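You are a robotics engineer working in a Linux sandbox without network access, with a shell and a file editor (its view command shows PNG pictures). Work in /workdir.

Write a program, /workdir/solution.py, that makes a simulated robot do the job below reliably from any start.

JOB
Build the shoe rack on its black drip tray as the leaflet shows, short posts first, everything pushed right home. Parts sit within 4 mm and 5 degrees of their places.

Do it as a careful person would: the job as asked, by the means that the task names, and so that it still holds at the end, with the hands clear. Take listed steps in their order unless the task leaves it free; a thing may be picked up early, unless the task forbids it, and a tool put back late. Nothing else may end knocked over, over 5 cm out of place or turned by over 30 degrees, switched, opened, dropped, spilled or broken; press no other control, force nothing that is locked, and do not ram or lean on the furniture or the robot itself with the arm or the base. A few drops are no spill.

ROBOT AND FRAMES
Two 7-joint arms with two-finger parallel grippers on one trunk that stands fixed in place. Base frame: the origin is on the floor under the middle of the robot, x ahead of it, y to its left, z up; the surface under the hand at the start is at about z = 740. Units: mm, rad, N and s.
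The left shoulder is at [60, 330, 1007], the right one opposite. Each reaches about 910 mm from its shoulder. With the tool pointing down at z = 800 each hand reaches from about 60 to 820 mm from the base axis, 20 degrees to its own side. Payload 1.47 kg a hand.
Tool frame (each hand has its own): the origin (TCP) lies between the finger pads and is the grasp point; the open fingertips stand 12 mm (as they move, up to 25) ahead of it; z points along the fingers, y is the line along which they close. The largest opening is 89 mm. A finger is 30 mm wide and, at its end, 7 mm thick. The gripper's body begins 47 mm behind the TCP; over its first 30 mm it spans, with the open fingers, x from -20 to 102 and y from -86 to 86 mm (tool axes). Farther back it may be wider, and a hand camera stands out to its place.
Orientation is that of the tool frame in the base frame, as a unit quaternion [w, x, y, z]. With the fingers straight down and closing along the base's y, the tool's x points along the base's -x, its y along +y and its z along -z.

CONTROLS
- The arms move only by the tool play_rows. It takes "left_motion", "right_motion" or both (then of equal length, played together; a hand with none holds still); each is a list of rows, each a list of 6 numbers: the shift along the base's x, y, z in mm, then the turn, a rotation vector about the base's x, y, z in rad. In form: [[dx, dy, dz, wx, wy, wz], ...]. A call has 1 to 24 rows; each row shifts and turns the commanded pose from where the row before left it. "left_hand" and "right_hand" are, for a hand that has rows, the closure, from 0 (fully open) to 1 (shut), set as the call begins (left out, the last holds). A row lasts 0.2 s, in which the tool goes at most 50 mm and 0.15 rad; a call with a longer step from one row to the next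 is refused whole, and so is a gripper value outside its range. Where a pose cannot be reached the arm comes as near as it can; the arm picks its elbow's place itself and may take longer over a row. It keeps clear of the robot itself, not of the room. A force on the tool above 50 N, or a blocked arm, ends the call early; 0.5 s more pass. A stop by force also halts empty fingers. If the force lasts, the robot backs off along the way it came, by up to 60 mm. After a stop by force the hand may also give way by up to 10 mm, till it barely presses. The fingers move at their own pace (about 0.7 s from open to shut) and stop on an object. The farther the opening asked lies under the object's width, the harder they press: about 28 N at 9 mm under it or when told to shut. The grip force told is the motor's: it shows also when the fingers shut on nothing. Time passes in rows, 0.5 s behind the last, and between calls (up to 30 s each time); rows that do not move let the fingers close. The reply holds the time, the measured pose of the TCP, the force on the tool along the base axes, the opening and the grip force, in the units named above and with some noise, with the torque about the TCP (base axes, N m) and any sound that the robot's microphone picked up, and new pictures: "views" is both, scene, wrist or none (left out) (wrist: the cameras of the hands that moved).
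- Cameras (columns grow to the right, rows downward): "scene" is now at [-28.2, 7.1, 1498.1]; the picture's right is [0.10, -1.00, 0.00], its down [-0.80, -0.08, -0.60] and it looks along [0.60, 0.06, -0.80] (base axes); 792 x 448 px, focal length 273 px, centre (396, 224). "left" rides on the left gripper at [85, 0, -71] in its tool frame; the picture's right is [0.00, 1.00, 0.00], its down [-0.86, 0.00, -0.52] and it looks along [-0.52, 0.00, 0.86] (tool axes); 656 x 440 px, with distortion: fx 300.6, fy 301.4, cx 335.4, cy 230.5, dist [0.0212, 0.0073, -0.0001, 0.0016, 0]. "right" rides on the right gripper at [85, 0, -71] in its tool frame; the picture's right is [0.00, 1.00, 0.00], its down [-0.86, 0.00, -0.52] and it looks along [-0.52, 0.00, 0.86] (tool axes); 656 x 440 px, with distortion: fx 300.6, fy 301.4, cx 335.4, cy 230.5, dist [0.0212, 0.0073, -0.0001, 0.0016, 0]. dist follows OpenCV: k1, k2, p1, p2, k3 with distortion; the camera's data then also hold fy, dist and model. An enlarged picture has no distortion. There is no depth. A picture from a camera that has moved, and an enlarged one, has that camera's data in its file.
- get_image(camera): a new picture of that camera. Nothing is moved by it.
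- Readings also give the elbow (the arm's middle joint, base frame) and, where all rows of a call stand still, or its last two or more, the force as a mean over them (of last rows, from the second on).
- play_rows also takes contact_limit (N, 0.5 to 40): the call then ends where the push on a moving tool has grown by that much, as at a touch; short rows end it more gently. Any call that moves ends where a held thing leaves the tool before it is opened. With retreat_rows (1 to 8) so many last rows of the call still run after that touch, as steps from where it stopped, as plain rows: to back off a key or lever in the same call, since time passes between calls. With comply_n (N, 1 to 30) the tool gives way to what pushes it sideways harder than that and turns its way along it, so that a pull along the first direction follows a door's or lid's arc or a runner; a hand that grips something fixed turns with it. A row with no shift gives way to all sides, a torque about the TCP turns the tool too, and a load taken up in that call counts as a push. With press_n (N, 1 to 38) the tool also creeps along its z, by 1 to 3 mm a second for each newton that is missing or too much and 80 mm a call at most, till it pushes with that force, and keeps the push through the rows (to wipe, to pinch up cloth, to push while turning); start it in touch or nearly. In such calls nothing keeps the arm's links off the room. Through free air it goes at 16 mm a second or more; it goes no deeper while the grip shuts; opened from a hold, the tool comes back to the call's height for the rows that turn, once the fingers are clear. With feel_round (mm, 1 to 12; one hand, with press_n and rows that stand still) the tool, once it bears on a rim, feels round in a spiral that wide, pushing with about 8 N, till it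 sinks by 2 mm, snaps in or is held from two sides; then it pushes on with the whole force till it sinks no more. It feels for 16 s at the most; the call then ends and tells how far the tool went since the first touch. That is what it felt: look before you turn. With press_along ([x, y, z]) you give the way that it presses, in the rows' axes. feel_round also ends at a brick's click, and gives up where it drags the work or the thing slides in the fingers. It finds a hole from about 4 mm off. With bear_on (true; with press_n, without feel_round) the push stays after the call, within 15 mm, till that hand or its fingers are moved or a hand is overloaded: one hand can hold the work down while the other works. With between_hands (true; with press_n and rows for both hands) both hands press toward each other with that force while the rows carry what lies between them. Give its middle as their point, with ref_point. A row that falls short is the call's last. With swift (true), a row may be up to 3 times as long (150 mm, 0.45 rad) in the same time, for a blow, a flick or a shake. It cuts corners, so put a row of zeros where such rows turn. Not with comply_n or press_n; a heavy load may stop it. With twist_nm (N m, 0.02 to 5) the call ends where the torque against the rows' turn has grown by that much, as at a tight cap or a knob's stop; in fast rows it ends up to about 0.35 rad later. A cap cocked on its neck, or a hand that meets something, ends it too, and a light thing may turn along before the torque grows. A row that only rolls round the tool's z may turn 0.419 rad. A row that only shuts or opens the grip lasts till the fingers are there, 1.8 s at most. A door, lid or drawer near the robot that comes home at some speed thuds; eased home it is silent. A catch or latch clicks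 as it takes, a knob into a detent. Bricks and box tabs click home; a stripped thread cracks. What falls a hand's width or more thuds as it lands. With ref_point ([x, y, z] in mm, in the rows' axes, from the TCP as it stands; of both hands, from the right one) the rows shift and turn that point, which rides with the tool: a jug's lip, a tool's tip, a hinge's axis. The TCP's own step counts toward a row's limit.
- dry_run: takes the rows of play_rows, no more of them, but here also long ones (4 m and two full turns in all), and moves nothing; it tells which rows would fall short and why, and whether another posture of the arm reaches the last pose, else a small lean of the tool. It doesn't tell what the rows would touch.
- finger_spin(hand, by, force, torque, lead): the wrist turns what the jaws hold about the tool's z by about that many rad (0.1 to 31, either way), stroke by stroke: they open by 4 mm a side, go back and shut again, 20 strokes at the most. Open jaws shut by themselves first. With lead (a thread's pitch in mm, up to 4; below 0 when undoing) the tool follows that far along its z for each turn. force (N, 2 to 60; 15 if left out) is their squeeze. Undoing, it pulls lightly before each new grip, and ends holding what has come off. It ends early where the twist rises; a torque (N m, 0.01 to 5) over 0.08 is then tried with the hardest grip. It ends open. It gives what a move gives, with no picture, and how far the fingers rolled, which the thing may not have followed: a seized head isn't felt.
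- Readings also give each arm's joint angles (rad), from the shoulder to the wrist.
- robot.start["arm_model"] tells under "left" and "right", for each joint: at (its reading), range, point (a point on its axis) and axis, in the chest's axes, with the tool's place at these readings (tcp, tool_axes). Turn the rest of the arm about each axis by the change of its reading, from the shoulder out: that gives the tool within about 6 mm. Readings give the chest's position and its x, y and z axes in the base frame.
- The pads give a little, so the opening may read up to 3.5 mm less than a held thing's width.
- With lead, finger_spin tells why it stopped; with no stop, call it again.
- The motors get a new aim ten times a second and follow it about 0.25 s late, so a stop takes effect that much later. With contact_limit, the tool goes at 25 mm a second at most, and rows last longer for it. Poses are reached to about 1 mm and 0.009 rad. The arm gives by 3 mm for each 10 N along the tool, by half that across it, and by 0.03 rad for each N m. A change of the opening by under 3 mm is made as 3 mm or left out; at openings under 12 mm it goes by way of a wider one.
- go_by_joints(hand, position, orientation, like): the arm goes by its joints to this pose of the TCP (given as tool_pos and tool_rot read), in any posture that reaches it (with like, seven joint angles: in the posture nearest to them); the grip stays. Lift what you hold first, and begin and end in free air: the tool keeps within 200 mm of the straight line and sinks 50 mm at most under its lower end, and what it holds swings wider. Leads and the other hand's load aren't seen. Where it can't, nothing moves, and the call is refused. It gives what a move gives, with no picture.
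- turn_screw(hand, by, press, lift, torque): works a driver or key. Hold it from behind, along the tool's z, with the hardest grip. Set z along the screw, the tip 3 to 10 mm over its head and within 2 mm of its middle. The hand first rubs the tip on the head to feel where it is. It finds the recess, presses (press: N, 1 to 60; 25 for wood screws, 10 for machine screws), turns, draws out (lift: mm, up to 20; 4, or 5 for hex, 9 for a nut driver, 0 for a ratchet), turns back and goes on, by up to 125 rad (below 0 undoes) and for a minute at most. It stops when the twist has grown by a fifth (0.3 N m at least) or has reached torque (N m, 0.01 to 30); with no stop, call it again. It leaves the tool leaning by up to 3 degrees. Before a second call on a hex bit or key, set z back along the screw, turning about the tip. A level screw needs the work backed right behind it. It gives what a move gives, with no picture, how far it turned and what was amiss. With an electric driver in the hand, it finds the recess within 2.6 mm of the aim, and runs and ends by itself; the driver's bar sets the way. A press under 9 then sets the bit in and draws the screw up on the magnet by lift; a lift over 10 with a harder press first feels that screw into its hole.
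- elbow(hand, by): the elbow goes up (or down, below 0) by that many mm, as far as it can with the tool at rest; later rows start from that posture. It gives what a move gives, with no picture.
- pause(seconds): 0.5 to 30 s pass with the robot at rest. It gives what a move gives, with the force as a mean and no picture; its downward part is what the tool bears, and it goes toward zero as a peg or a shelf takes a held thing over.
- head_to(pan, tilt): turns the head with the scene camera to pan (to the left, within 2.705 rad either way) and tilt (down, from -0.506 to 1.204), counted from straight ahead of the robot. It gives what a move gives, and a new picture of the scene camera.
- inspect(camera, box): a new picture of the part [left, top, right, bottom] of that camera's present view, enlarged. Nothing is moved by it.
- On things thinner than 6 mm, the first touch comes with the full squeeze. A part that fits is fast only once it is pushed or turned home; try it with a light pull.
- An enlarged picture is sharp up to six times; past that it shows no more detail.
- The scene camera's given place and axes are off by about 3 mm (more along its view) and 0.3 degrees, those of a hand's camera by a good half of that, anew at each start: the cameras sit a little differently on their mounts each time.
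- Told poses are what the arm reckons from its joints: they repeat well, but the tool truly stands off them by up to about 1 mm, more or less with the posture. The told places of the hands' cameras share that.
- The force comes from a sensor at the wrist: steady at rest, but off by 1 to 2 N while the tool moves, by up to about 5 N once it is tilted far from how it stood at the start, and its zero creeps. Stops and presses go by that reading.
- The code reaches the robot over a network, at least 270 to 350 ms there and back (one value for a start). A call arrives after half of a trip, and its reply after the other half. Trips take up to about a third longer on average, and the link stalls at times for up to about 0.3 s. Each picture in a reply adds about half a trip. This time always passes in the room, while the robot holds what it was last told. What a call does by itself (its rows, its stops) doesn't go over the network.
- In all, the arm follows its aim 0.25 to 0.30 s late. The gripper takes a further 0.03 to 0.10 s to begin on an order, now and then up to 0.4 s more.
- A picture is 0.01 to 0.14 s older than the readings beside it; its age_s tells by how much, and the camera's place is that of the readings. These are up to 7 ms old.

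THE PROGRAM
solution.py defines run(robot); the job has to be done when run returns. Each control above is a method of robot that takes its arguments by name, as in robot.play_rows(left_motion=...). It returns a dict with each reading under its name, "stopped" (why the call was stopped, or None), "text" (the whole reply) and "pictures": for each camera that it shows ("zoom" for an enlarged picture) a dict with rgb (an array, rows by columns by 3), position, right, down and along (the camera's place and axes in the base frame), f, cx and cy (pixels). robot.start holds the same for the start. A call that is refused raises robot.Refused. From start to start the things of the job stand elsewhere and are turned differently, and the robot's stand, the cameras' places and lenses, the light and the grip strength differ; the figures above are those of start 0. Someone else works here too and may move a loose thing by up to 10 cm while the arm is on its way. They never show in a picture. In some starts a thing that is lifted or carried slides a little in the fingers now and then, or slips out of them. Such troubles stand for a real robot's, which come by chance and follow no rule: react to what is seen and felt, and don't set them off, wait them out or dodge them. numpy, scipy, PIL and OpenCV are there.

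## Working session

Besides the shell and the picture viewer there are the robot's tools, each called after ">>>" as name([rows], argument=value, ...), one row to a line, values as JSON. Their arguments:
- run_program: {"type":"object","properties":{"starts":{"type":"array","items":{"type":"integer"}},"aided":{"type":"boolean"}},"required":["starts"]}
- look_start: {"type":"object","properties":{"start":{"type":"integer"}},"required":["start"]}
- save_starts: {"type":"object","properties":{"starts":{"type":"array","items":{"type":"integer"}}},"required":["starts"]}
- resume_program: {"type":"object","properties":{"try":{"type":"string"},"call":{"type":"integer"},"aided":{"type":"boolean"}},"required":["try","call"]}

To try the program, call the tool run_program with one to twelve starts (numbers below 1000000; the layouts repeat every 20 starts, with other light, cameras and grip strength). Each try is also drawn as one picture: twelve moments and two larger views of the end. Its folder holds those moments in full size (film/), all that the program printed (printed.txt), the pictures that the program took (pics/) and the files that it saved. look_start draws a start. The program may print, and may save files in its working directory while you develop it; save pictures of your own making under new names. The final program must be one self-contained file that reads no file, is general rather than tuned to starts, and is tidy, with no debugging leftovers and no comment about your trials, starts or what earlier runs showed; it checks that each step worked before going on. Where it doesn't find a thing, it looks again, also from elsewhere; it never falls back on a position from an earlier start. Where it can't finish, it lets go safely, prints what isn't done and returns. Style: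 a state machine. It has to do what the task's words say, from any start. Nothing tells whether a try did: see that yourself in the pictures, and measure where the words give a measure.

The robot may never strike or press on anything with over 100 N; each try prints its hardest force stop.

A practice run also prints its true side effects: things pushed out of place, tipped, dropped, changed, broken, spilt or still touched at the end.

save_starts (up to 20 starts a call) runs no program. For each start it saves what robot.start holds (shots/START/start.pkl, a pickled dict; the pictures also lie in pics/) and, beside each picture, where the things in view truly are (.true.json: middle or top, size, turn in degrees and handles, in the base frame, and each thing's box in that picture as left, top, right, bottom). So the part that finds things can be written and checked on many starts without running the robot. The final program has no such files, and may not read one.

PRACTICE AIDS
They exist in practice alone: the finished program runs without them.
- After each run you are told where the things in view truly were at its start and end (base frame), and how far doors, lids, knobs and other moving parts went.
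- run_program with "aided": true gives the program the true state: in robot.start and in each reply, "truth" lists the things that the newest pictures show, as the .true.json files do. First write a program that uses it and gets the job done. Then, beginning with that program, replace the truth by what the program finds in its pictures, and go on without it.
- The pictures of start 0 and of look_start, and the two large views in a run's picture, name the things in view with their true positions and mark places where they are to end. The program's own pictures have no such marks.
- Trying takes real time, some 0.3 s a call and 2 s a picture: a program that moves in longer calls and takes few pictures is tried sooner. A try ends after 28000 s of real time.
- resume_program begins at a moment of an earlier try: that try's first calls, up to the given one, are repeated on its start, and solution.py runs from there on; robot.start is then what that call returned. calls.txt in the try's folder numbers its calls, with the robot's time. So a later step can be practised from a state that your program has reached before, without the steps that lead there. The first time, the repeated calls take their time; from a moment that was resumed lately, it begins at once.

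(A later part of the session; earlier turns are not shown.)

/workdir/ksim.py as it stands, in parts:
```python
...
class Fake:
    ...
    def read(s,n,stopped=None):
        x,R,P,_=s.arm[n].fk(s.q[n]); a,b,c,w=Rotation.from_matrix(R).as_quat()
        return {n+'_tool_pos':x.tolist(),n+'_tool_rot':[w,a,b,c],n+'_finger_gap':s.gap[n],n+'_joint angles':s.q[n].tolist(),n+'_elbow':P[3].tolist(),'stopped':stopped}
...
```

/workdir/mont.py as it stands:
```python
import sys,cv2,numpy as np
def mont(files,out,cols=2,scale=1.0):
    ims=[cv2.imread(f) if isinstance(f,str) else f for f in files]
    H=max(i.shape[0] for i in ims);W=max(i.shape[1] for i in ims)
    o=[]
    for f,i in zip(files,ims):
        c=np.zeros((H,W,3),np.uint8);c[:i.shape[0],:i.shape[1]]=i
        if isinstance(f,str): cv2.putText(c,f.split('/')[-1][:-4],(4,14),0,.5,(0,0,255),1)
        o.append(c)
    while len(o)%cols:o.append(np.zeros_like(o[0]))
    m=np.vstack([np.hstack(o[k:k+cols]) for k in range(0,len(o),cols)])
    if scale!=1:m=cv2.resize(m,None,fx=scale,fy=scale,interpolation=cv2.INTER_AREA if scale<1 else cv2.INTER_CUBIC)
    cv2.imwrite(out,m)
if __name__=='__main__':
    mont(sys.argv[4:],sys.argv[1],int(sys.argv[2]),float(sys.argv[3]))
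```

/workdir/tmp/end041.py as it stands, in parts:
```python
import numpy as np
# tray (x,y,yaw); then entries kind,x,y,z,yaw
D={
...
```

>>> run_program(starts=[3007,3018,3011,3019,3012,3000,3001,3004,3006,3010,3013,3016], aided=false)

```text
start 3007: the program ran to its end; ended at 1228 s after 644 calls; force stops 0; side effects: none; picture: runs/045_start3007/film.png
truly, at the start (base frame, mm): rack drip tray middle [658.0, 167.0, 754.0], turned -96.0 degrees; short post middle [437.0, 159.0, 775.0], turned -98.0 degrees; short post middle [431.0, 115.0, 775.0], turned -98.0 degrees; short post middle [424.0, 71.0, 775.0], turned -98.0 degrees; short post middle [418.0, 27.0, 775.0], turned -98.0 degrees; side rail middle [625.0, 399.0, 762.0], turned -87.0 degrees; side rail middle [669.0, 462.0, 762.0], turned -89.0 degrees; shelf tube middle [658.0, -115.0, 760.0], turned -6.0 degrees; shelf tube middle [654.0, -158.0, 760.0], turned -6.0 degrees; shelf tube middle [650.0, -200.0, 760.0], turned -6.0 degrees; long post middle [463.0, 335.0, 815.0], turned -98.0 degrees; long post middle [456.0, 291.0, 815.0], turned -98.0 degrees; long post middle [450.0, 247.0, 815.0], turned -98.0 degrees; long post middle [443.0, 203.0, 815.0], turned -98.0 degrees; side rail middle [684.0, 566.0, 762.0], turned -79.0 degrees; side rail middle [502.0, 706.0, 762.0], turned 86.0 degrees
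truly, at the end (base frame, mm): rack drip tray middle [658.0, 167.0, 754.0], turned -96.0 degrees; short post middle [578.0, 337.0, 779.0], turned 169.0 degrees; short post middle [544.0, 18.0, 779.0], turned -119.0 degrees; side rail middle [675.0, 322.0, 816.0], turned -96.0 degrees; side rail middle [642.0, 13.0, 816.0], turned 84.0 degrees; shelf tube middle [718.0, 161.0, 820.0], turned -96.0 degrees; shelf tube middle [598.0, 174.0, 974.0], turned 84.0 degrees; shelf tube middle [658.0, 167.0, 974.0], turned 84.0 degrees; long post middle [739.0, -2.0, 893.0], turned -55.0 degrees; long post middle [773.0, 316.0, 893.0], turned -29.0 degrees; long post middle [544.0, 18.0, 893.0], turned -74.0 degrees; long post middle [578.0, 337.0, 893.0], turned -74.0 degrees; side rail middle [674.0, 321.0, 970.0], turned -96.0 degrees; side rail middle [642.0, 13.0, 970.0], turned 84.0 degrees; shelf tube middle [718.0, 161.0, 974.0], turned 84.0 degrees; shelf tube middle [599.0, 175.0, 820.0], turned 84.0 degrees
far right short post: in place
far left short post: in place
near right short post: in place
near left short post: in place
lower right rail: in place
lower left rail: in place
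lower far tube: in place
lower middle tube: in place
lower near tube: in place
far right long post: in place
far left long post: in place
near right long post: in place
near left long post: in place
upper right rail: in place
upper left rail: in place
upper far tube: in place
upper middle tube: in place
upper near tube: in place
The rack is built.

start 3018: the program ran to its end; ended at 1264 s after 665 calls; force stops 0; side effects: none; picture: runs/045_start3018/film.png
truly, at the start (base frame, mm): rack drip tray middle [610.0, 160.0, 754.0], turned -97.0 degrees; short post middle [405.0, 161.0, 775.0], turned -95.0 degrees; short post middle [401.0, 116.0, 775.0], turned -95.0 degrees; short post middle [397.0, 72.0, 775.0], turned -95.0 degrees; short post middle [393.0, 28.0, 775.0], turned -95.0 degrees; side rail middle [584.0, 403.0, 762.0], turned -87.0 degrees; side rail middle [582.0, 459.0, 762.0], turned -90.0 degrees; shelf tube middle [649.0, -119.0, 760.0], turned -2.0 degrees; shelf tube middle [647.0, -162.0, 760.0], turned -2.0 degrees; shelf tube middle [645.0, -205.0, 760.0], turned -2.0 degrees; long post middle [420.0, 338.0, 815.0], turned -95.0 degrees; long post middle [416.0, 294.0, 815.0], turned -95.0 degrees; long post middle [412.0, 249.0, 815.0], turned -95.0 degrees; long post middle [409.0, 205.0, 815.0], turned -95.0 degrees; side rail middle [690.0, 554.0, 762.0], turned -98.0 degrees; side rail middle [601.0, 655.0, 762.0], turned 78.0 degrees
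truly, at the end (base frame, mm): rack drip tray middle [610.0, 160.0, 754.0], turned -97.0 degrees; short post middle [533.0, 331.0, 779.0], turned 167.0 degrees; side rail middle [630.0, 314.0, 816.0], turned -97.0 degrees; side rail middle [591.0, 6.0, 816.0], turned 83.0 degrees; shelf tube middle [552.0, 167.0, 820.0], turned 83.0 degrees; shelf tube middle [670.0, 152.0, 974.0], turned 83.0 degrees; shelf tube middle [551.0, 167.0, 974.0], turned 83.0 degrees; long post middle [688.0, -11.0, 893.0], turned -57.0 degrees; long post middle [728.0, 306.0, 893.0], turned -43.0 degrees; long post middle [493.0, 13.0, 893.0], turned -71.0 degrees; long post middle [534.0, 330.0, 893.0], turned -42.0 degrees; side rail middle [630.0, 313.0, 970.0], turned -97.0 degrees; side rail middle [591.0, 6.0, 970.0], turned 83.0 degrees; shelf tube middle [611.0, 159.0, 974.0], turned 83.0 degrees; shelf tube middle [611.0, 160.0, 820.0], turned 83.0 degrees; shelf tube middle [670.0, 152.0, 820.0], turned 83.0 degrees
far right short post: in place
far left short post: in place
near right short post: in place
near left short post: in place
lower right rail: in place
lower left rail: in place
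lower far tube: in place
lower middle tube: in place
lower near tube: in place
far right long post: in place
far left long post: in place
near right long post: in place
near left long post: in place
upper right rail: in place
upper left rail: in place
upper far tube: in place
upper middle tube: in place
upper near tube: in place
The rack is built.

start 3011: the program ran to its end; ended at 1267 s after 659 calls; force stops 0; side effects: none; picture: runs/045_start3011/film.png
truly, at the start (base frame, mm): rack drip tray middle [590.0, 39.0, 754.0], turned -88.0 degrees; short post middle [400.0, 95.0, 775.0], turned -85.0 degrees; short post middle [404.0, 50.0, 775.0], turned -85.0 degrees; short post middle [408.0, 6.0, 775.0], turned -85.0 degrees; short post middle [412.0, -38.0, 775.0], turned -85.0 degrees; side rail middle [600.0, 276.0, 762.0], turned -81.0 degrees; side rail middle [591.0, 346.0, 762.0], turned -90.0 degrees; shelf tube middle [580.0, -201.0, 760.0], turned -5.0 degrees; shelf tube middle [577.0, -244.0, 760.0], turned -5.0 degrees; shelf tube middle [573.0, -287.0, 760.0], turned -5.0 degrees; long post middle [384.0, 272.0, 815.0], turned -85.0 degrees; long post middle [388.0, 228.0, 815.0], turned -85.0 degrees; long post middle [392.0, 183.0, 815.0], turned -85.0 degrees; long post middle [396.0, 139.0, 815.0], turned -85.0 degrees; side rail middle [601.0, 449.0, 762.0], turned -82.0 degrees; side rail middle [676.0, 565.0, 762.0], turned -102.0 degrees
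truly, at the end (base frame, mm): rack drip tray middle [590.0, 39.0, 754.0], turned -88.0 degrees; short post middle [486.0, 195.0, 779.0], turned 127.0 degrees; short post middle [498.0, -125.0, 779.0], turned -110.0 degrees; side rail middle [596.0, -116.0, 816.0], turned 92.0 degrees; side rail middle [596.0, -116.0, 970.0], turned 93.0 degrees; shelf tube middle [530.0, 38.0, 820.0], turned 92.0 degrees; shelf tube middle [650.0, 42.0, 974.0], turned 92.0 degrees; shelf tube middle [530.0, 37.0, 974.0], turned 92.0 degrees; long post middle [486.0, 196.0, 893.0], turned -38.0 degrees; long post middle [498.0, -125.0, 893.0], turned -67.0 degrees; long post middle [682.0, 202.0, 893.0], turned -38.0 degrees; long post middle [694.0, -116.0, 893.0], turned -128.0 degrees; side rail middle [584.0, 194.0, 816.0], turned -88.0 degrees; side rail middle [584.0, 194.0, 970.0], turned -88.0 degrees; shelf tube middle [590.0, 39.0, 974.0], turned 92.0 degrees; shelf tube middle [591.0, 39.0, 820.0], turned 92.0 degrees
far right short post: in place
far left short post: in place
near right short post: in place
near left short post: in place
lower right rail: in place
lower left rail: in place
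lower far tube: in place
lower middle tube: in place
lower near tube: in place
far right long post: in place
far left long post: in place
near right long post: in place
near left long post: in place
upper right rail: in place
upper left rail: in place
upper far tube: in place
upper middle tube: in place
upper near tube: in place
The rack is built.

start 3019: the program ran to its end; ended at 1350 s after 750 calls; force stops 0; side effects: none; picture: runs/045_start3019/film.png
truly, at the start (base frame, mm): rack drip tray middle [554.0, 10.0, 754.0], turned -77.0 degrees; short post middle [337.0, 58.0, 775.0], turned -90.0 degrees; short post middle [338.0, 13.0, 775.0], turned -90.0 degrees; short post middle [338.0, -31.0, 775.0], turned -90.0 degrees; short post middle [338.0, -76.0, 775.0], turned -90.0 degrees; side rail middle [595.0, 397.0, 762.0], turned -96.0 degrees; side rail middle [618.0, 487.0, 762.0], turned 103.0 degrees; shelf tube middle [421.0, -265.0, 760.0], turned 14.0 degrees; shelf tube middle [431.0, -306.0, 760.0], turned 14.0 degrees; shelf tube middle [442.0, -348.0, 760.0], turned 14.0 degrees; long post middle [337.0, 236.0, 815.0], turned -90.0 degrees; long post middle [337.0, 191.0, 815.0], turned -90.0 degrees; long post middle [337.0, 147.0, 815.0], turned -90.0 degrees; long post middle [337.0, 102.0, 815.0], turned -90.0 degrees; side rail middle [569.0, 257.0, 762.0], turned 88.0 degrees; side rail middle [352.0, 469.0, 762.0], turned -179.0 degrees
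truly, at the end (base frame, mm): rack drip tray middle [555.0, 10.0, 754.0], turned -77.0 degrees; short post middle [424.0, 144.0, 779.0], turned 162.0 degrees; short post middle [615.0, 188.0, 779.0], turned 177.0 degrees; short post middle [495.0, -168.0, 779.0], turned -108.0 degrees; side rail middle [520.0, 161.0, 816.0], turned -77.0 degrees; side rail middle [589.0, -142.0, 970.0], turned 103.0 degrees; shelf tube middle [496.0, -3.0, 974.0], turned 103.0 degrees; shelf tube middle [554.0, 10.0, 974.0], turned 103.0 degrees; shelf tube middle [613.0, 23.0, 974.0], turned 103.0 degrees; long post middle [424.0, 144.0, 893.0], turned -33.0 degrees; long post middle [495.0, -169.0, 893.0], turned -138.0 degrees; long post middle [686.0, -124.0, 893.0], turned -138.0 degrees; side rail middle [589.0, -142.0, 816.0], turned 103.0 degrees; side rail middle [520.0, 161.0, 970.0], turned -78.0 degrees; shelf tube middle [496.0, -3.0, 820.0], turned 103.0 degrees; shelf tube middle [555.0, 10.0, 820.0], turned 103.0 degrees
far right short post: in place
far left short post: in place
near right short post: in place
near left short post: in place
aim: the part slipped out of the fingers
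lower right rail: in place
lower left rail: in place
lower far tube: in place
lower middle tube: in place
lower near tube: in place
far right long post: in place
far left long post: in place
near right long post: in place
near left long post: in place
upper right rail: in place
upper left rail: in place
upper far tube: in place
upper middle tube: in place
upper near tube: in place
The rack is built.

start 3012: the program ran to its end; ended at 1326 s after 690 calls; force stops 0; side effects: none; picture: runs/045_start3012/film.png
truly, at the start (base frame, mm): rack drip tray middle [670.0, 11.0, 754.0], turned -87.0 degrees; short post middle [468.0, 104.0, 775.0], turned -88.0 degrees; short post middle [470.0, 60.0, 775.0], turned -88.0 degrees; short post middle [472.0, 15.0, 775.0], turned -88.0 degrees; short post middle [473.0, -29.0, 775.0], turned -88.0 degrees; side rail middle [655.0, 246.0, 762.0], turned -86.0 degrees; side rail middle [631.0, 314.0, 762.0], turned -88.0 degrees; shelf tube middle [676.0, -277.0, 760.0], turned 18.0 degrees; shelf tube middle [689.0, -318.0, 760.0], turned 18.0 degrees; shelf tube middle [702.0, -359.0, 760.0], turned 18.0 degrees; long post middle [461.0, 282.0, 815.0], turned -88.0 degrees; long post middle [462.0, 238.0, 815.0], turned -88.0 degrees; long post middle [464.0, 193.0, 815.0], turned -88.0 degrees; long post middle [466.0, 149.0, 815.0], turned -88.0 degrees; side rail middle [631.0, 385.0, 762.0], turned -87.0 degrees; side rail middle [556.0, 513.0, 762.0], turned -129.0 degrees
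truly, at the end (base frame, mm): rack drip tray middle [670.0, 11.0, 754.0], turned -87.0 degrees; short post middle [565.0, 166.0, 779.0], turned 155.0 degrees; short post middle [579.0, -154.0, 779.0], turned -115.0 degrees; side rail middle [663.0, 166.0, 816.0], turned -87.0 degrees; side rail middle [663.0, 165.0, 970.0], turned -87.0 degrees; shelf tube middle [610.0, 8.0, 820.0], turned 92.0 degrees; shelf tube middle [730.0, 14.0, 974.0], turned 92.0 degrees; shelf tube middle [670.0, 11.0, 974.0], turned 92.0 degrees; long post middle [579.0, -154.0, 893.0], turned -86.0 degrees; long post middle [565.0, 166.0, 893.0], turned -85.0 degrees; long post middle [775.0, -144.0, 893.0], turned -131.0 degrees; side rail middle [676.0, -144.0, 970.0], turned 93.0 degrees; side rail middle [677.0, -144.0, 816.0], turned 93.0 degrees; shelf tube middle [610.0, 8.0, 974.0], turned 93.0 degrees; shelf tube middle [670.0, 11.0, 820.0], turned 92.0 degrees; shelf tube middle [730.0, 14.0, 820.0], turned 92.0 degrees
far right short post: in place
far left short post: in place
near right short post: in place
near left short post: in place
lower right rail: in place
lower left rail: in place
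lower far tube: in place
lower middle tube: in place
lower near tube: in place
far right long post: in place
far left long post: in place
near right long post: in place
near left long post: in place
upper right rail: in place
upper left rail: in place
upper far tube: in place
upper middle tube: in place
upper near tube: in place
The rack is built.

start 3000: the program ran to its end; ended at 1285 s after 668 calls; force stops 0; side effects: none; picture: runs/045_start3000/film.png
truly, at the start (base frame, mm): rack drip tray middle [579.0, 95.0, 754.0], turned -92.0 degrees; short post middle [371.0, 180.0, 775.0], turned -91.0 degrees; short post middle [370.0, 135.0, 775.0], turned -91.0 degrees; short post middle [369.0, 91.0, 775.0], turned -91.0 degrees; short post middle [368.0, 46.0, 775.0], turned -91.0 degrees; side rail middle [535.0, 351.0, 762.0], turned -86.0 degrees; side rail middle [624.0, 427.0, 762.0], turned -86.0 degrees; shelf tube middle [570.0, -181.0, 760.0], turned 11.0 degrees; shelf tube middle [579.0, -224.0, 760.0], turned 11.0 degrees; shelf tube middle [587.0, -266.0, 760.0], turned 11.0 degrees; long post middle [375.0, 358.0, 815.0], turned -91.0 degrees; long post middle [374.0, 313.0, 815.0], turned -91.0 degrees; long post middle [373.0, 269.0, 815.0], turned -91.0 degrees; long post middle [372.0, 224.0, 815.0], turned -91.0 degrees; side rail middle [494.0, 492.0, 762.0], turned -92.0 degrees; side rail middle [575.0, 609.0, 762.0], turned -128.0 degrees
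truly, at the end (base frame, mm): rack drip tray middle [579.0, 95.0, 754.0], turned -92.0 degrees; short post middle [487.0, 259.0, 779.0], turned 158.0 degrees; short post middle [475.0, -61.0, 779.0], turned -78.0 degrees; side rail middle [573.0, -60.0, 816.0], turned 88.0 degrees; side rail middle [585.0, 250.0, 970.0], turned -93.0 degrees; shelf tube middle [519.0, 98.0, 820.0], turned 88.0 degrees; shelf tube middle [638.0, 93.0, 974.0], turned 88.0 degrees; shelf tube middle [518.0, 98.0, 974.0], turned 88.0 degrees; long post middle [474.0, -61.0, 893.0], turned -78.0 degrees; long post middle [487.0, 259.0, 893.0], turned -34.0 degrees; long post middle [683.0, 251.0, 893.0], turned -19.0 degrees; side rail middle [585.0, 250.0, 816.0], turned -92.0 degrees; side rail middle [572.0, -59.0, 970.0], turned 88.0 degrees; shelf tube middle [579.0, 95.0, 974.0], turned 88.0 degrees; shelf tube middle [578.0, 96.0, 820.0], turned 88.0 degrees; shelf tube middle [638.0, 93.0, 820.0], turned 88.0 degrees
far right short post: in place
far left short post: in place
near right short post: in place
near left short post: in place
lower right rail: in place
lower left rail: in place
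lower far tube: in place
lower middle tube: in place
lower near tube: in place
far right long post: in place
far left long post: in place
near right long post: in place
near left long post: in place
upper right rail: in place
upper left rail: in place
upper far tube: in place
upper middle tube: in place
upper near tube: in place
The rack is built.

start 3001: the program ran to its end; ended at 1347 s after 694 calls; force stops 0; side effects: none; picture: runs/045_start3001/film.png
truly, at the start (base frame, mm): rack drip tray middle [535.0, 3.0, 754.0], turned -96.0 degrees; short post middle [317.0, 125.0, 775.0], turned -86.0 degrees; short post middle [320.0, 80.0, 775.0], turned -86.0 degrees; short post middle [323.0, 36.0, 775.0], turned -86.0 degrees; short post middle [326.0, -9.0, 775.0], turned -86.0 degrees; side rail middle [489.0, 247.0, 762.0], turned -85.0 degrees; side rail middle [482.0, 309.0, 762.0], turned -90.0 degrees; shelf tube middle [458.0, -265.0, 760.0], turned 1.0 degrees; shelf tube middle [458.0, -308.0, 760.0], turned 1.0 degrees; shelf tube middle [459.0, -351.0, 760.0], turned 1.0 degrees; long post middle [306.0, 302.0, 815.0], turned -86.0 degrees; long post middle [308.0, 258.0, 815.0], turned -86.0 degrees; long post middle [311.0, 214.0, 815.0], turned -86.0 degrees; long post middle [314.0, 169.0, 815.0], turned -86.0 degrees; side rail middle [457.0, 392.0, 762.0], turned -92.0 degrees; side rail middle [519.0, 458.0, 762.0], turned 87.0 degrees
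truly, at the end (base frame, mm): rack drip tray middle [536.0, 3.0, 754.0], turned -96.0 degrees; short post middle [455.0, 172.0, 779.0], turned 150.0 degrees; short post middle [421.0, -146.0, 779.0], turned -124.0 degrees; side rail middle [519.0, -152.0, 816.0], turned 84.0 degrees; side rail middle [553.0, 156.0, 970.0], turned -96.0 degrees; shelf tube middle [536.0, 2.0, 974.0], turned 84.0 degrees; shelf tube middle [477.0, 8.0, 974.0], turned 84.0 degrees; shelf tube middle [595.0, -5.0, 974.0], turned 84.0 degrees; long post middle [651.0, 150.0, 893.0], turned -17.0 degrees; long post middle [456.0, 171.0, 893.0], turned -17.0 degrees; long post middle [421.0, -146.0, 893.0], turned -123.0 degrees; long post middle [616.0, -167.0, 893.0], turned -137.0 degrees; side rail middle [553.0, 157.0, 816.0], turned -96.0 degrees; side rail middle [519.0, -152.0, 970.0], turned 84.0 degrees; shelf tube middle [476.0, 9.0, 820.0], turned 84.0 degrees; shelf tube middle [536.0, 2.0, 820.0], turned 84.0 degrees
far right short post: in place
far left short post: in place
near right short post: in place
near left short post: in place
lower right rail: in place
lower left rail: in place
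lower far tube: in place
lower middle tube: in place
lower near tube: in place
far right long post: in place
far left long post: in place
near right long post: in place
near left long post: in place
upper right rail: in place
upper left rail: in place
upper far tube: in place
upper middle tube: in place
upper near tube: in place
The rack is built.

start 3004: the program ran to its end; ended at 1299 s after 661 calls; force stops 0; side effects: none; picture: runs/045_start3004/film.png
truly, at the start (base frame, mm): rack drip tray middle [617.0, 64.0, 754.0], turned -88.0 degrees; short post middle [441.0, 172.0, 775.0], turned -88.0 degrees; short post middle [442.0, 128.0, 775.0], turned -88.0 degrees; short post middle [443.0, 83.0, 775.0], turned -88.0 degrees; short post middle [445.0, 39.0, 775.0], turned -88.0 degrees; side rail middle [608.0, 303.0, 762.0], turned -88.0 degrees; side rail middle [652.0, 369.0, 762.0], turned -88.0 degrees; shelf tube middle [554.0, -215.0, 760.0], turned 7.0 degrees; shelf tube middle [559.0, -257.0, 760.0], turned 7.0 degrees; shelf tube middle [564.0, -300.0, 760.0], turned 7.0 degrees; long post middle [436.0, 350.0, 815.0], turned -88.0 degrees; long post middle [437.0, 306.0, 815.0], turned -88.0 degrees; long post middle [439.0, 261.0, 815.0], turned -88.0 degrees; long post middle [440.0, 217.0, 815.0], turned -88.0 degrees; side rail middle [551.0, 462.0, 762.0], turned -101.0 degrees; side rail middle [682.0, 586.0, 762.0], turned -74.0 degrees
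truly, at the end (base frame, mm): rack drip tray middle [617.0, 63.0, 754.0], turned -88.0 degrees; short post middle [524.0, -99.0, 779.0], turned -101.0 degrees; side rail middle [622.0, -92.0, 816.0], turned 92.0 degrees; side rail middle [613.0, 218.0, 970.0], turned -88.0 degrees; shelf tube middle [558.0, 62.0, 974.0], turned 91.0 degrees; shelf tube middle [617.0, 63.0, 974.0], turned 92.0 degrees; shelf tube middle [677.0, 65.0, 974.0], turned 92.0 degrees; long post middle [720.0, -94.0, 893.0], turned -57.0 degrees; long post middle [711.0, 225.0, 893.0], turned -56.0 degrees; long post middle [524.0, -99.0, 893.0], turned -87.0 degrees; long post middle [515.0, 220.0, 893.0], turned -87.0 degrees; side rail middle [621.0, -91.0, 970.0], turned 92.0 degrees; side rail middle [613.0, 218.0, 816.0], turned -88.0 degrees; shelf tube middle [558.0, 61.0, 820.0], turned 92.0 degrees; shelf tube middle [618.0, 63.0, 820.0], turned 92.0 degrees; shelf tube middle [678.0, 64.0, 820.0], turned 92.0 degrees
far right short post: in place
far left short post: in place
near right short post: in place
near left short post: in place
lower right rail: in place
lower left rail: in place
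lower far tube: in place
lower middle tube: in place
lower near tube: in place
far right long post: in place
far left long post: in place
near right long post: in place
near left long post: in place
upper right rail: in place
upper left rail: in place
upper far tube: in place
upper middle tube: in place
upper near tube: in place
The rack is built.

start 3006: the program ran to its end; ended at 1328 s after 671 calls; force stops 0; side effects: none; picture: runs/045_start3006/film.png
truly, at the start (base frame, mm): rack drip tray middle [592.0, 162.0, 754.0], turned -90.0 degrees; short post middle [394.0, 292.0, 775.0], turned -84.0 degrees; short post middle [398.0, 248.0, 775.0], turned -84.0 degrees; short post middle [403.0, 204.0, 775.0], turned -84.0 degrees; short post middle [408.0, 159.0, 775.0], turned -84.0 degrees; side rail middle [627.0, 393.0, 762.0], turned -84.0 degrees; side rail middle [599.0, 462.0, 762.0], turned -88.0 degrees; shelf tube middle [498.0, -97.0, 760.0], turned 11.0 degrees; shelf tube middle [506.0, -139.0, 760.0], turned 11.0 degrees; shelf tube middle [514.0, -181.0, 760.0], turned 11.0 degrees; long post middle [376.0, 469.0, 815.0], turned -84.0 degrees; long post middle [380.0, 425.0, 815.0], turned -84.0 degrees; long post middle [385.0, 381.0, 815.0], turned -84.0 degrees; long post middle [389.0, 337.0, 815.0], turned -84.0 degrees; side rail middle [529.0, 548.0, 762.0], turned -83.0 degrees; side rail middle [476.0, 657.0, 762.0], turned -79.0 degrees
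truly, at the end (base frame, mm): rack drip tray middle [592.0, 161.0, 754.0], turned -90.0 degrees; short post middle [494.0, 322.0, 779.0], turned 171.0 degrees; side rail middle [592.0, 317.0, 816.0], turned -90.0 degrees; side rail middle [592.0, 6.0, 816.0], turned 90.0 degrees; shelf tube middle [651.0, 161.0, 820.0], turned -90.0 degrees; shelf tube middle [592.0, 163.0, 820.0], turned 90.0 degrees; shelf tube middle [532.0, 163.0, 820.0], turned 90.0 degrees; long post middle [690.0, 322.0, 893.0], turned -40.0 degrees; long post middle [493.0, 2.0, 893.0], turned -69.0 degrees; long post middle [494.0, 322.0, 893.0], turned -39.0 degrees; side rail middle [591.0, 7.0, 970.0], turned 90.0 degrees; side rail middle [592.0, 317.0, 970.0], turned -90.0 degrees; shelf tube middle [651.0, 162.0, 974.0], turned 90.0 degrees; shelf tube middle [532.0, 163.0, 974.0], turned 90.0 degrees; shelf tube middle [591.0, 162.0, 974.0], turned 90.0 degrees; post holder middle [391.0, 314.0, 752.0], turned -84.0 degrees
far right short post: in place
far left short post: in place
near right short post: in place
near left short post: in place
lower right rail: in place
lower left rail: in place
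lower far tube: in place
lower middle tube: in place
lower near tube: in place
far right long post: in place
far left long post: in place
near right long post: in place
near left long post: in place
upper right rail: in place
upper left rail: in place
upper far tube: in place
upper middle tube: in place
upper near tube: in place
The rack is built.

start 3010: the program ran to its end; ended at 1484 s after 767 calls; force stops 0; side effects: none; picture: runs/045_start3010/film.png
truly, at the start (base frame, mm): rack drip tray middle [675.0, 4.0, 754.0], turned -89.0 degrees; short post middle [443.0, 54.0, 775.0], turned -85.0 degrees; short post middle [447.0, 10.0, 775.0], turned -85.0 degrees; short post middle [451.0, -34.0, 775.0], turned -85.0 degrees; short post middle [455.0, -79.0, 775.0], turned -85.0 degrees; side rail middle [610.0, 227.0, 762.0], turned -92.0 degrees; side rail middle [637.0, 293.0, 762.0], turned -89.0 degrees; shelf tube middle [504.0, -268.0, 760.0], turned 14.0 degrees; shelf tube middle [515.0, -309.0, 760.0], turned 14.0 degrees; shelf tube middle [526.0, -351.0, 760.0], turned 14.0 degrees; long post middle [428.0, 232.0, 815.0], turned -85.0 degrees; long post middle [432.0, 187.0, 815.0], turned -85.0 degrees; long post middle [436.0, 143.0, 815.0], turned -85.0 degrees; long post middle [440.0, 99.0, 815.0], turned -85.0 degrees; side rail middle [735.0, 382.0, 762.0], turned -95.0 degrees; side rail middle [519.0, 481.0, 762.0], turned -88.0 degrees
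truly, at the end (base frame, mm): rack drip tray middle [675.0, 4.0, 754.0], turned -89.0 degrees; short post middle [574.0, 162.0, 779.0], turned 126.0 degrees; short post middle [581.0, -158.0, 779.0], turned -101.0 degrees; side rail middle [672.0, 159.0, 816.0], turned -89.0 degrees; side rail middle [672.0, 159.0, 970.0], turned -89.0 degrees; shelf tube middle [736.0, 5.0, 974.0], turned 91.0 degrees; shelf tube middle [676.0, 4.0, 974.0], turned 91.0 degrees; shelf tube middle [616.0, 3.0, 974.0], turned 91.0 degrees; long post middle [770.0, 166.0, 893.0], turned -38.0 degrees; long post middle [574.0, 161.0, 893.0], turned -85.0 degrees; long post middle [582.0, -158.0, 893.0], turned -129.0 degrees; long post middle [778.0, -153.0, 893.0], turned -130.0 degrees; side rail middle [680.0, -151.0, 970.0], turned 91.0 degrees; side rail middle [679.0, -151.0, 816.0], turned 91.0 degrees; shelf tube middle [616.0, 3.0, 820.0], turned 91.0 degrees; shelf tube middle [675.0, 4.0, 820.0], turned 91.0 degrees
far right short post: in place
far left short post: in place
near right short post: in place
near left short post: in place
lower right rail: in place
fetch: nothing is to be seen where expected at [708. 225. 784.]
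lower left rail: in place
lower far tube: in place
lower middle tube: in place
lower near tube: in place
far right long post: in place
far left long post: in place
near right long post: in place
near left long post: in place
upper right rail: in place
upper left rail: in place
upper far tube: in place
upper middle tube: in place
upper near tube: in place
The rack is built.

start 3013: the program ran to its end; ended at 1244 s after 660 calls; force stops 0; side effects: none; picture: runs/045_start3013/film.png
truly, at the start (base frame, mm): rack drip tray middle [530.0, 42.0, 754.0], turned -88.0 degrees; short post middle [349.0, 101.0, 775.0], turned -86.0 degrees; short post middle [352.0, 56.0, 775.0], turned -86.0 degrees; short post middle [355.0, 12.0, 775.0], turned -86.0 degrees; short post middle [357.0, -33.0, 775.0], turned -86.0 degrees; side rail middle [535.0, 333.0, 762.0], turned -78.0 degrees; side rail middle [566.0, 433.0, 762.0], turned 92.0 degrees; shelf tube middle [555.0, -215.0, 760.0], turned 12.0 degrees; shelf tube middle [564.0, -257.0, 760.0], turned 12.0 degrees; shelf tube middle [574.0, -299.0, 760.0], turned 12.0 degrees; long post middle [337.0, 278.0, 815.0], turned -86.0 degrees; long post middle [340.0, 234.0, 815.0], turned -86.0 degrees; long post middle [343.0, 189.0, 815.0], turned -86.0 degrees; long post middle [346.0, 145.0, 815.0], turned -86.0 degrees; side rail middle [550.0, 574.0, 762.0], turned 105.0 degrees; side rail middle [489.0, 494.0, 762.0], turned -90.0 degrees
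truly, at the end (base frame, mm): rack drip tray middle [530.0, 42.0, 754.0], turned -88.0 degrees; short post middle [428.0, 199.0, 779.0], turned 126.0 degrees; short post middle [624.0, 205.0, 779.0], turned -101.0 degrees; short post middle [437.0, -121.0, 779.0], turned -100.0 degrees; side rail middle [527.0, 196.0, 970.0], turned -89.0 degrees; side rail middle [535.0, -113.0, 970.0], turned 92.0 degrees; shelf tube middle [591.0, 43.0, 820.0], turned 92.0 degrees; shelf tube middle [531.0, 42.0, 820.0], turned 92.0 degrees; shelf tube middle [471.0, 40.0, 820.0], turned 92.0 degrees; long post middle [437.0, -121.0, 893.0], turned -39.0 degrees; long post middle [429.0, 199.0, 893.0], turned -9.0 degrees; long post middle [625.0, 204.0, 893.0], turned -18.0 degrees; long post middle [633.0, -115.0, 893.0], turned -130.0 degrees; side rail middle [535.0, -113.0, 816.0], turned 92.0 degrees; side rail middle [527.0, 197.0, 816.0], turned -88.0 degrees; shelf tube middle [591.0, 43.0, 974.0], turned 92.0 degrees
far right short post: in place
far left short post: in place
near right short post: in place
near left short post: in place
lower right rail: in place
lower left rail: in place
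lower far tube: in place
lower middle tube: in place
lower near tube: in place
far right long post: in place
far left long post: in place
near right long post: in place
near left long post: in place
upper right rail: in place
upper left rail: in place
upper far tube: in place
upper middle tube: in place
upper near tube: in place
The rack is built.

start 3016: the program ran to its end; ended at 1230 s after 664 calls; force stops 0; side effects: none; picture: runs/045_start3016/film.png
truly, at the start (base frame, mm): rack drip tray middle [586.0, 95.0, 754.0], turned -88.0 degrees; short post middle [336.0, 69.0, 775.0], turned -84.0 degrees; short post middle [340.0, 25.0, 775.0], turned -84.0 degrees; short post middle [345.0, -20.0, 775.0], turned -84.0 degrees; short post middle [350.0, -64.0, 775.0], turned -84.0 degrees; side rail middle [572.0, 339.0, 762.0], turned -101.0 degrees; side rail middle [516.0, 425.0, 762.0], turned -89.0 degrees; shelf tube middle [465.0, -156.0, 760.0], turned 8.0 degrees; shelf tube middle [471.0, -199.0, 760.0], turned 8.0 degrees; shelf tube middle [477.0, -241.0, 760.0], turned 8.0 degrees; long post middle [317.0, 246.0, 815.0], turned -84.0 degrees; long post middle [322.0, 202.0, 815.0], turned -84.0 degrees; long post middle [326.0, 157.0, 815.0], turned -84.0 degrees; long post middle [331.0, 113.0, 815.0], turned -84.0 degrees; side rail middle [543.0, 497.0, 762.0], turned -79.0 degrees; side rail middle [477.0, 644.0, 762.0], turned -113.0 degrees
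truly, at the end (base frame, mm): rack drip tray middle [587.0, 94.0, 754.0], turned -88.0 degrees; short post middle [483.0, 251.0, 779.0], turned 174.0 degrees; short post middle [679.0, 258.0, 779.0], turned -143.0 degrees; short post middle [495.0, -69.0, 779.0], turned -97.0 degrees; side rail middle [593.0, -61.0, 816.0], turned 92.0 degrees; side rail middle [581.0, 249.0, 816.0], turned -88.0 degrees; shelf tube middle [647.0, 96.0, 820.0], turned 92.0 degrees; shelf tube middle [587.0, 94.0, 820.0], turned 92.0 degrees; shelf tube middle [527.0, 92.0, 820.0], turned 92.0 degrees; long post middle [691.0, -62.0, 893.0], turned -21.0 degrees; long post middle [495.0, -69.0, 893.0], turned -37.0 degrees; long post middle [483.0, 250.0, 893.0], turned -8.0 degrees; long post middle [679.0, 257.0, 893.0], turned -7.0 degrees; side rail middle [581.0, 248.0, 970.0], turned -88.0 degrees; side rail middle [593.0, -61.0, 970.0], turned 92.0 degrees; shelf tube middle [648.0, 95.0, 974.0], turned 92.0 degrees
far right short post: in place
far left short post: in place
near right short post: in place
near left short post: in place
lower right rail: in place
lower left rail: in place
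lower far tube: in place
lower middle tube: in place
lower near tube: in place
far right long post: in place
far left long post: in place
near right long post: in place
near left long post: in place
upper right rail: in place
upper left rail: in place
upper far tube: in place
upper middle tube: in place
upper near tube: in place
The rack is built.
```

```bash
cd /workdir && cmp solution.py old/solution_045.py && cmp solution.py runs/045_start3016/solution.py && echo same-file
python3 mont.py tmp/f3.png 4 0.5 runs/045_*/film/11_*
python3 - <<'EOF'
src=open('tmp/end041.py').read()
new='''D={
3007:((658,167,-96),"S578,337,779 S544,18,779 R675,322,816,-96 R642,13,816,84 T718,161,820,-96 T598,174,974,84 T658,167,974,84 L739,-2,893 L773,316,893 L544,18,893 L578,337,893 R674,321,970,-96 R642,13,970,84 T718,161,974,84 T599,175,820,84"),
3018:((610,160,-97),"S533,331,779 R630,314,816,-97 R591,6,816,83 T552,167,820,83 T670,152,974,83 T551,167,974,83 L688,-11,893 L728,306,893 L493,13,893 L534,330,893 R630,313,970,-97 R591,6,970,83 T611,159,974,83 T611,160,820,83 T670,152,820,83"),
3011:((590,39,-88),"S486,195,779 S498,-125,779 R596,-116,816,92 R596,-116,970,93 T530,38,820,92 T650,42,974,92 T530,37,974,92 L486,196,893 L498,-125,893 L682,202,893 L694,-116,893 R584,194,816,-88 R584,194,970,-88 T590,39,974,92 T591,39,820,92"),
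3019:((555,10,-77),"S424,144,779 S615,188,779 S495,-168,779 R520,161,816,-77 R589,-142,970,103 T496,-3,974,103 T554,10,974,103 T613,23,974,103 L424,144,893 L495,-169,893 L686,-124,893 R589,-142,816,103 R520,161,970,-78 T496,-3,820,103 T555,10,820,103"),
3012:((670,11,-87),"S565,166,779 S579,-154,779 R663,166,816,-87 R663,165,970,-87 T610,8,820,92 T730,14,974,92 T670,11,974,92 L579,-154,893 L565,166,893 L775,-144,893 R676,-144,970,93 R677,-144,816,93 T610,8,974,93 T670,11,820,92 T730,14,820,92"),
3000:((579,95,-92),"S487,259,779 S475,-61,779 R573,-60,816,88 R585,250,970,-93 T519,98,820,88 T638,93,974,88 T518,98,974,88 L474,-61,893 L487,259,893 L683,251,893 R585,250,816,-92 R572,-59,970,88 T579,95,974,88 T578,96,820,88 T638,93,820,88"),
3001:((536,3,-96),"S455,172,779 S421,-146,779 R519,-152,816,84 R553,156,970,-96 T536,2,974,84 T477,8,974,84 T595,-5,974,84 L651,150,893 L456,171,893 L421,-146,893 L616,-167,893 R553,157,816,-96 R519,-152,970,84 T476,9,820,84 T536,2,820,84"),
3004:((617,63,-88),"S524,-99,779 R622,-92,816,92 R613,218,970,-88 T558,62,974,91 T617,63,974,92 T677,65,974,92 L720,-94,893 L711,225,893 L524,-99,893 L515,220,893 R621,-91,970,92 R613,218,816,-88 T558,61,820,92 T618,63,820,92 T678,64,820,92"),
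3006:((592,161,-90),"S494,322,779 R592,317,816,-90 R592,6,816,90 T651,161,820,-90 T592,163,820,90 T532,163,820,90 L690,322,893 L493,2,893 L494,322,893 R591,7,970,90 R592,317,970,-90 T651,162,974,90 T532,163,974,90 T591,162,974,90"),
3010:((675,4,-89),"S574,162,779 S581,-158,779 R672,159,816,-89 R672,159,970,-89 T736,5,974,91 T676,4,974,91 T616,3,974,91 L770,166,893 L574,161,893 L582,-158,893 L778,-153,893 R680,-151,970,91 R679,-151,816,91 T616,3,820,91 T675,4,820,91"),
3013:((530,42,-88),"S428,199,779 S624,205,779 S437,-121,779 R527,196,970,-89 R535,-113,970,92 T591,43,820,92 T531,42,820,92 T471,40,820,92 L437,-121,893 L429,199,893 L625,204,893 L633,-115,893 R535,-113,816,92 R527,197,816,-88 T591,43,974,92"),
3016:((587,94,-88),"S483,251,779 S679,258,779 S495,-69,779 R593,-61,816,92 R581,249,816,-88 T647,96,820,92 T587,94,820,92 T527,92,820,92 L691,-62,893 L495,-69,893 L483,250,893 L679,257,893 R581,248,970,-88 R593,-61,970,92 T648,95,974,92"),
}
'''
exec('import numpy as np\n'+new+src[src.index("P={"):])
EOF
python3 - <<'EOF'
import glob,os
sel=[]
for s in (3019,3010):
    fs=sorted(glob.glob(f'runs/045_start{s}/pics/*.png'),key=lambda f:int(os.path.basename(f).split('_')[0]))
    names=[os.path.basename(f) for f in fs]
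    i=20
    while i<len(fs)-6:
        if all('left' in x for x in names[i:i+6]):
            sel+=fs[i-2:i]+[fs[i+1],fs[i+2]]; i+=10
        i+=1
open('tmp/sel.txt','w').write(' '.join(sel))
EOF
python3 mont.py tmp/g3.png 4 0.5 $(cat tmp/sel.txt)
```

```text
same-file
3007 15 parts listed; worst (np.float64(1.9), 'T599,175,820,84') angle 0
3018 15 parts listed; worst (np.float64(1.9), 'L534,330,893') angle 0
3011 15 parts listed; worst (np.float64(1.6), 'L694,-116,893') angle 1.0
3019 15 parts listed; worst (np.float64(1.3), 'R589,-142,970,103') angle 1.0
3012 15 parts listed; worst (np.float64(2.1), 'R676,-144,970,93') angle 1.0
3000 15 parts listed; worst (np.float64(1.8), 'R572,-59,970,88') angle 1.0
3001 15 parts listed; worst (np.float64(2.0), 'L651,150,893') angle 0
3004 15 parts listed; worst (np.float64(2.1), 'L711,225,893') angle 1.0
3006 14 parts listed; worst (np.float64(2.0), 'T592,163,820,90') angle 0
3010 15 parts listed; worst (np.float64(2.6), 'L778,-153,893') angle 0
3013 15 parts listed; worst (np.float64(3.0), 'L625,204,893') angle 1.0
3016 15 parts listed; worst (np.float64(1.5), 'T648,95,974,92') angle 0
```

View /workdir/tmp/f3.png

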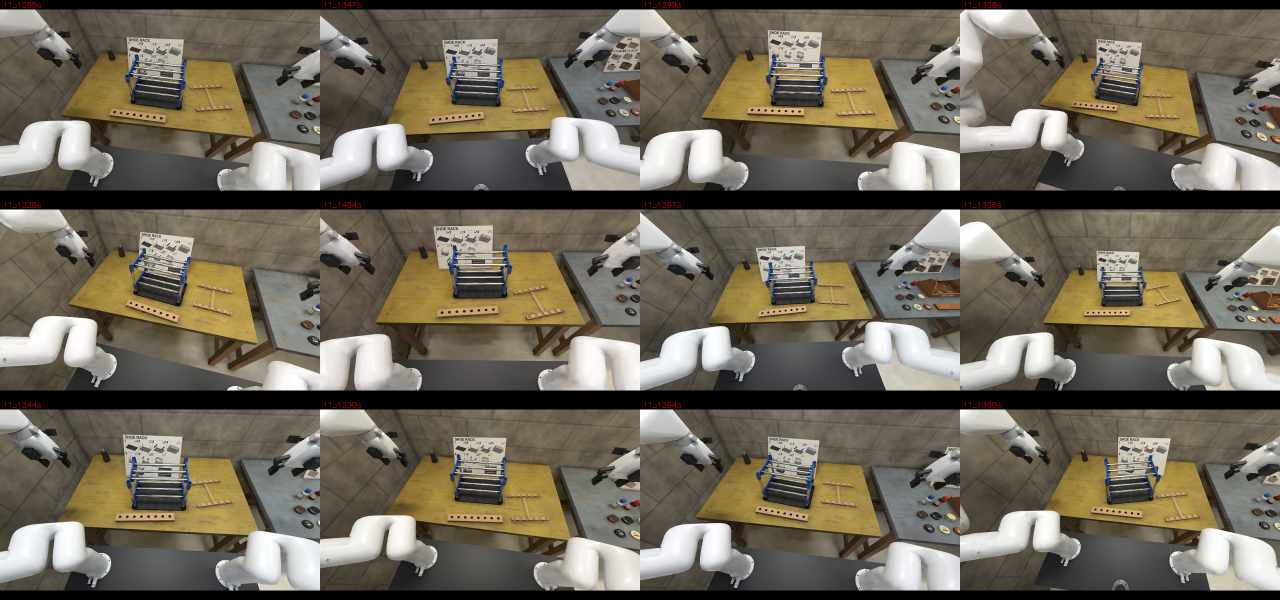

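View /workdir/tmp/g3.png

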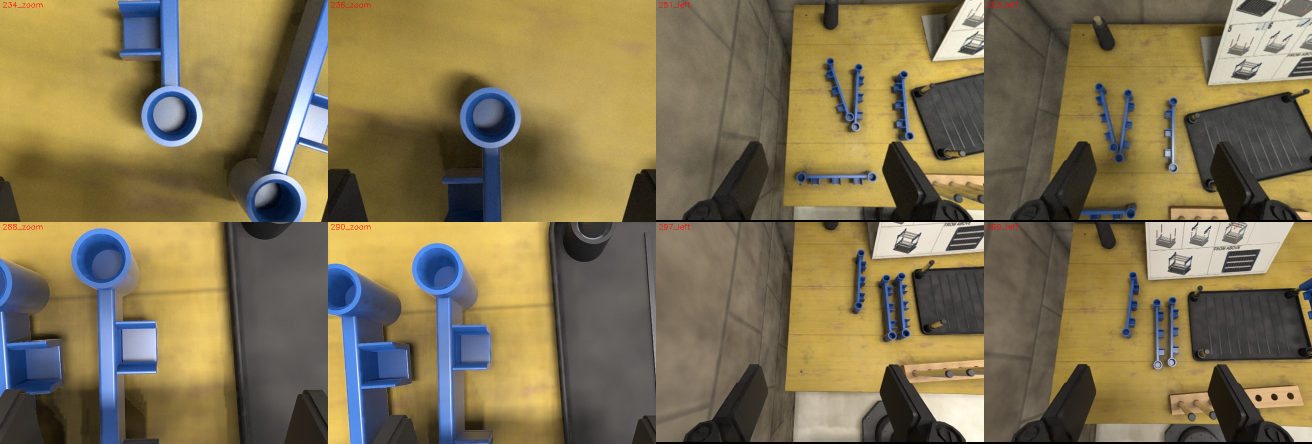

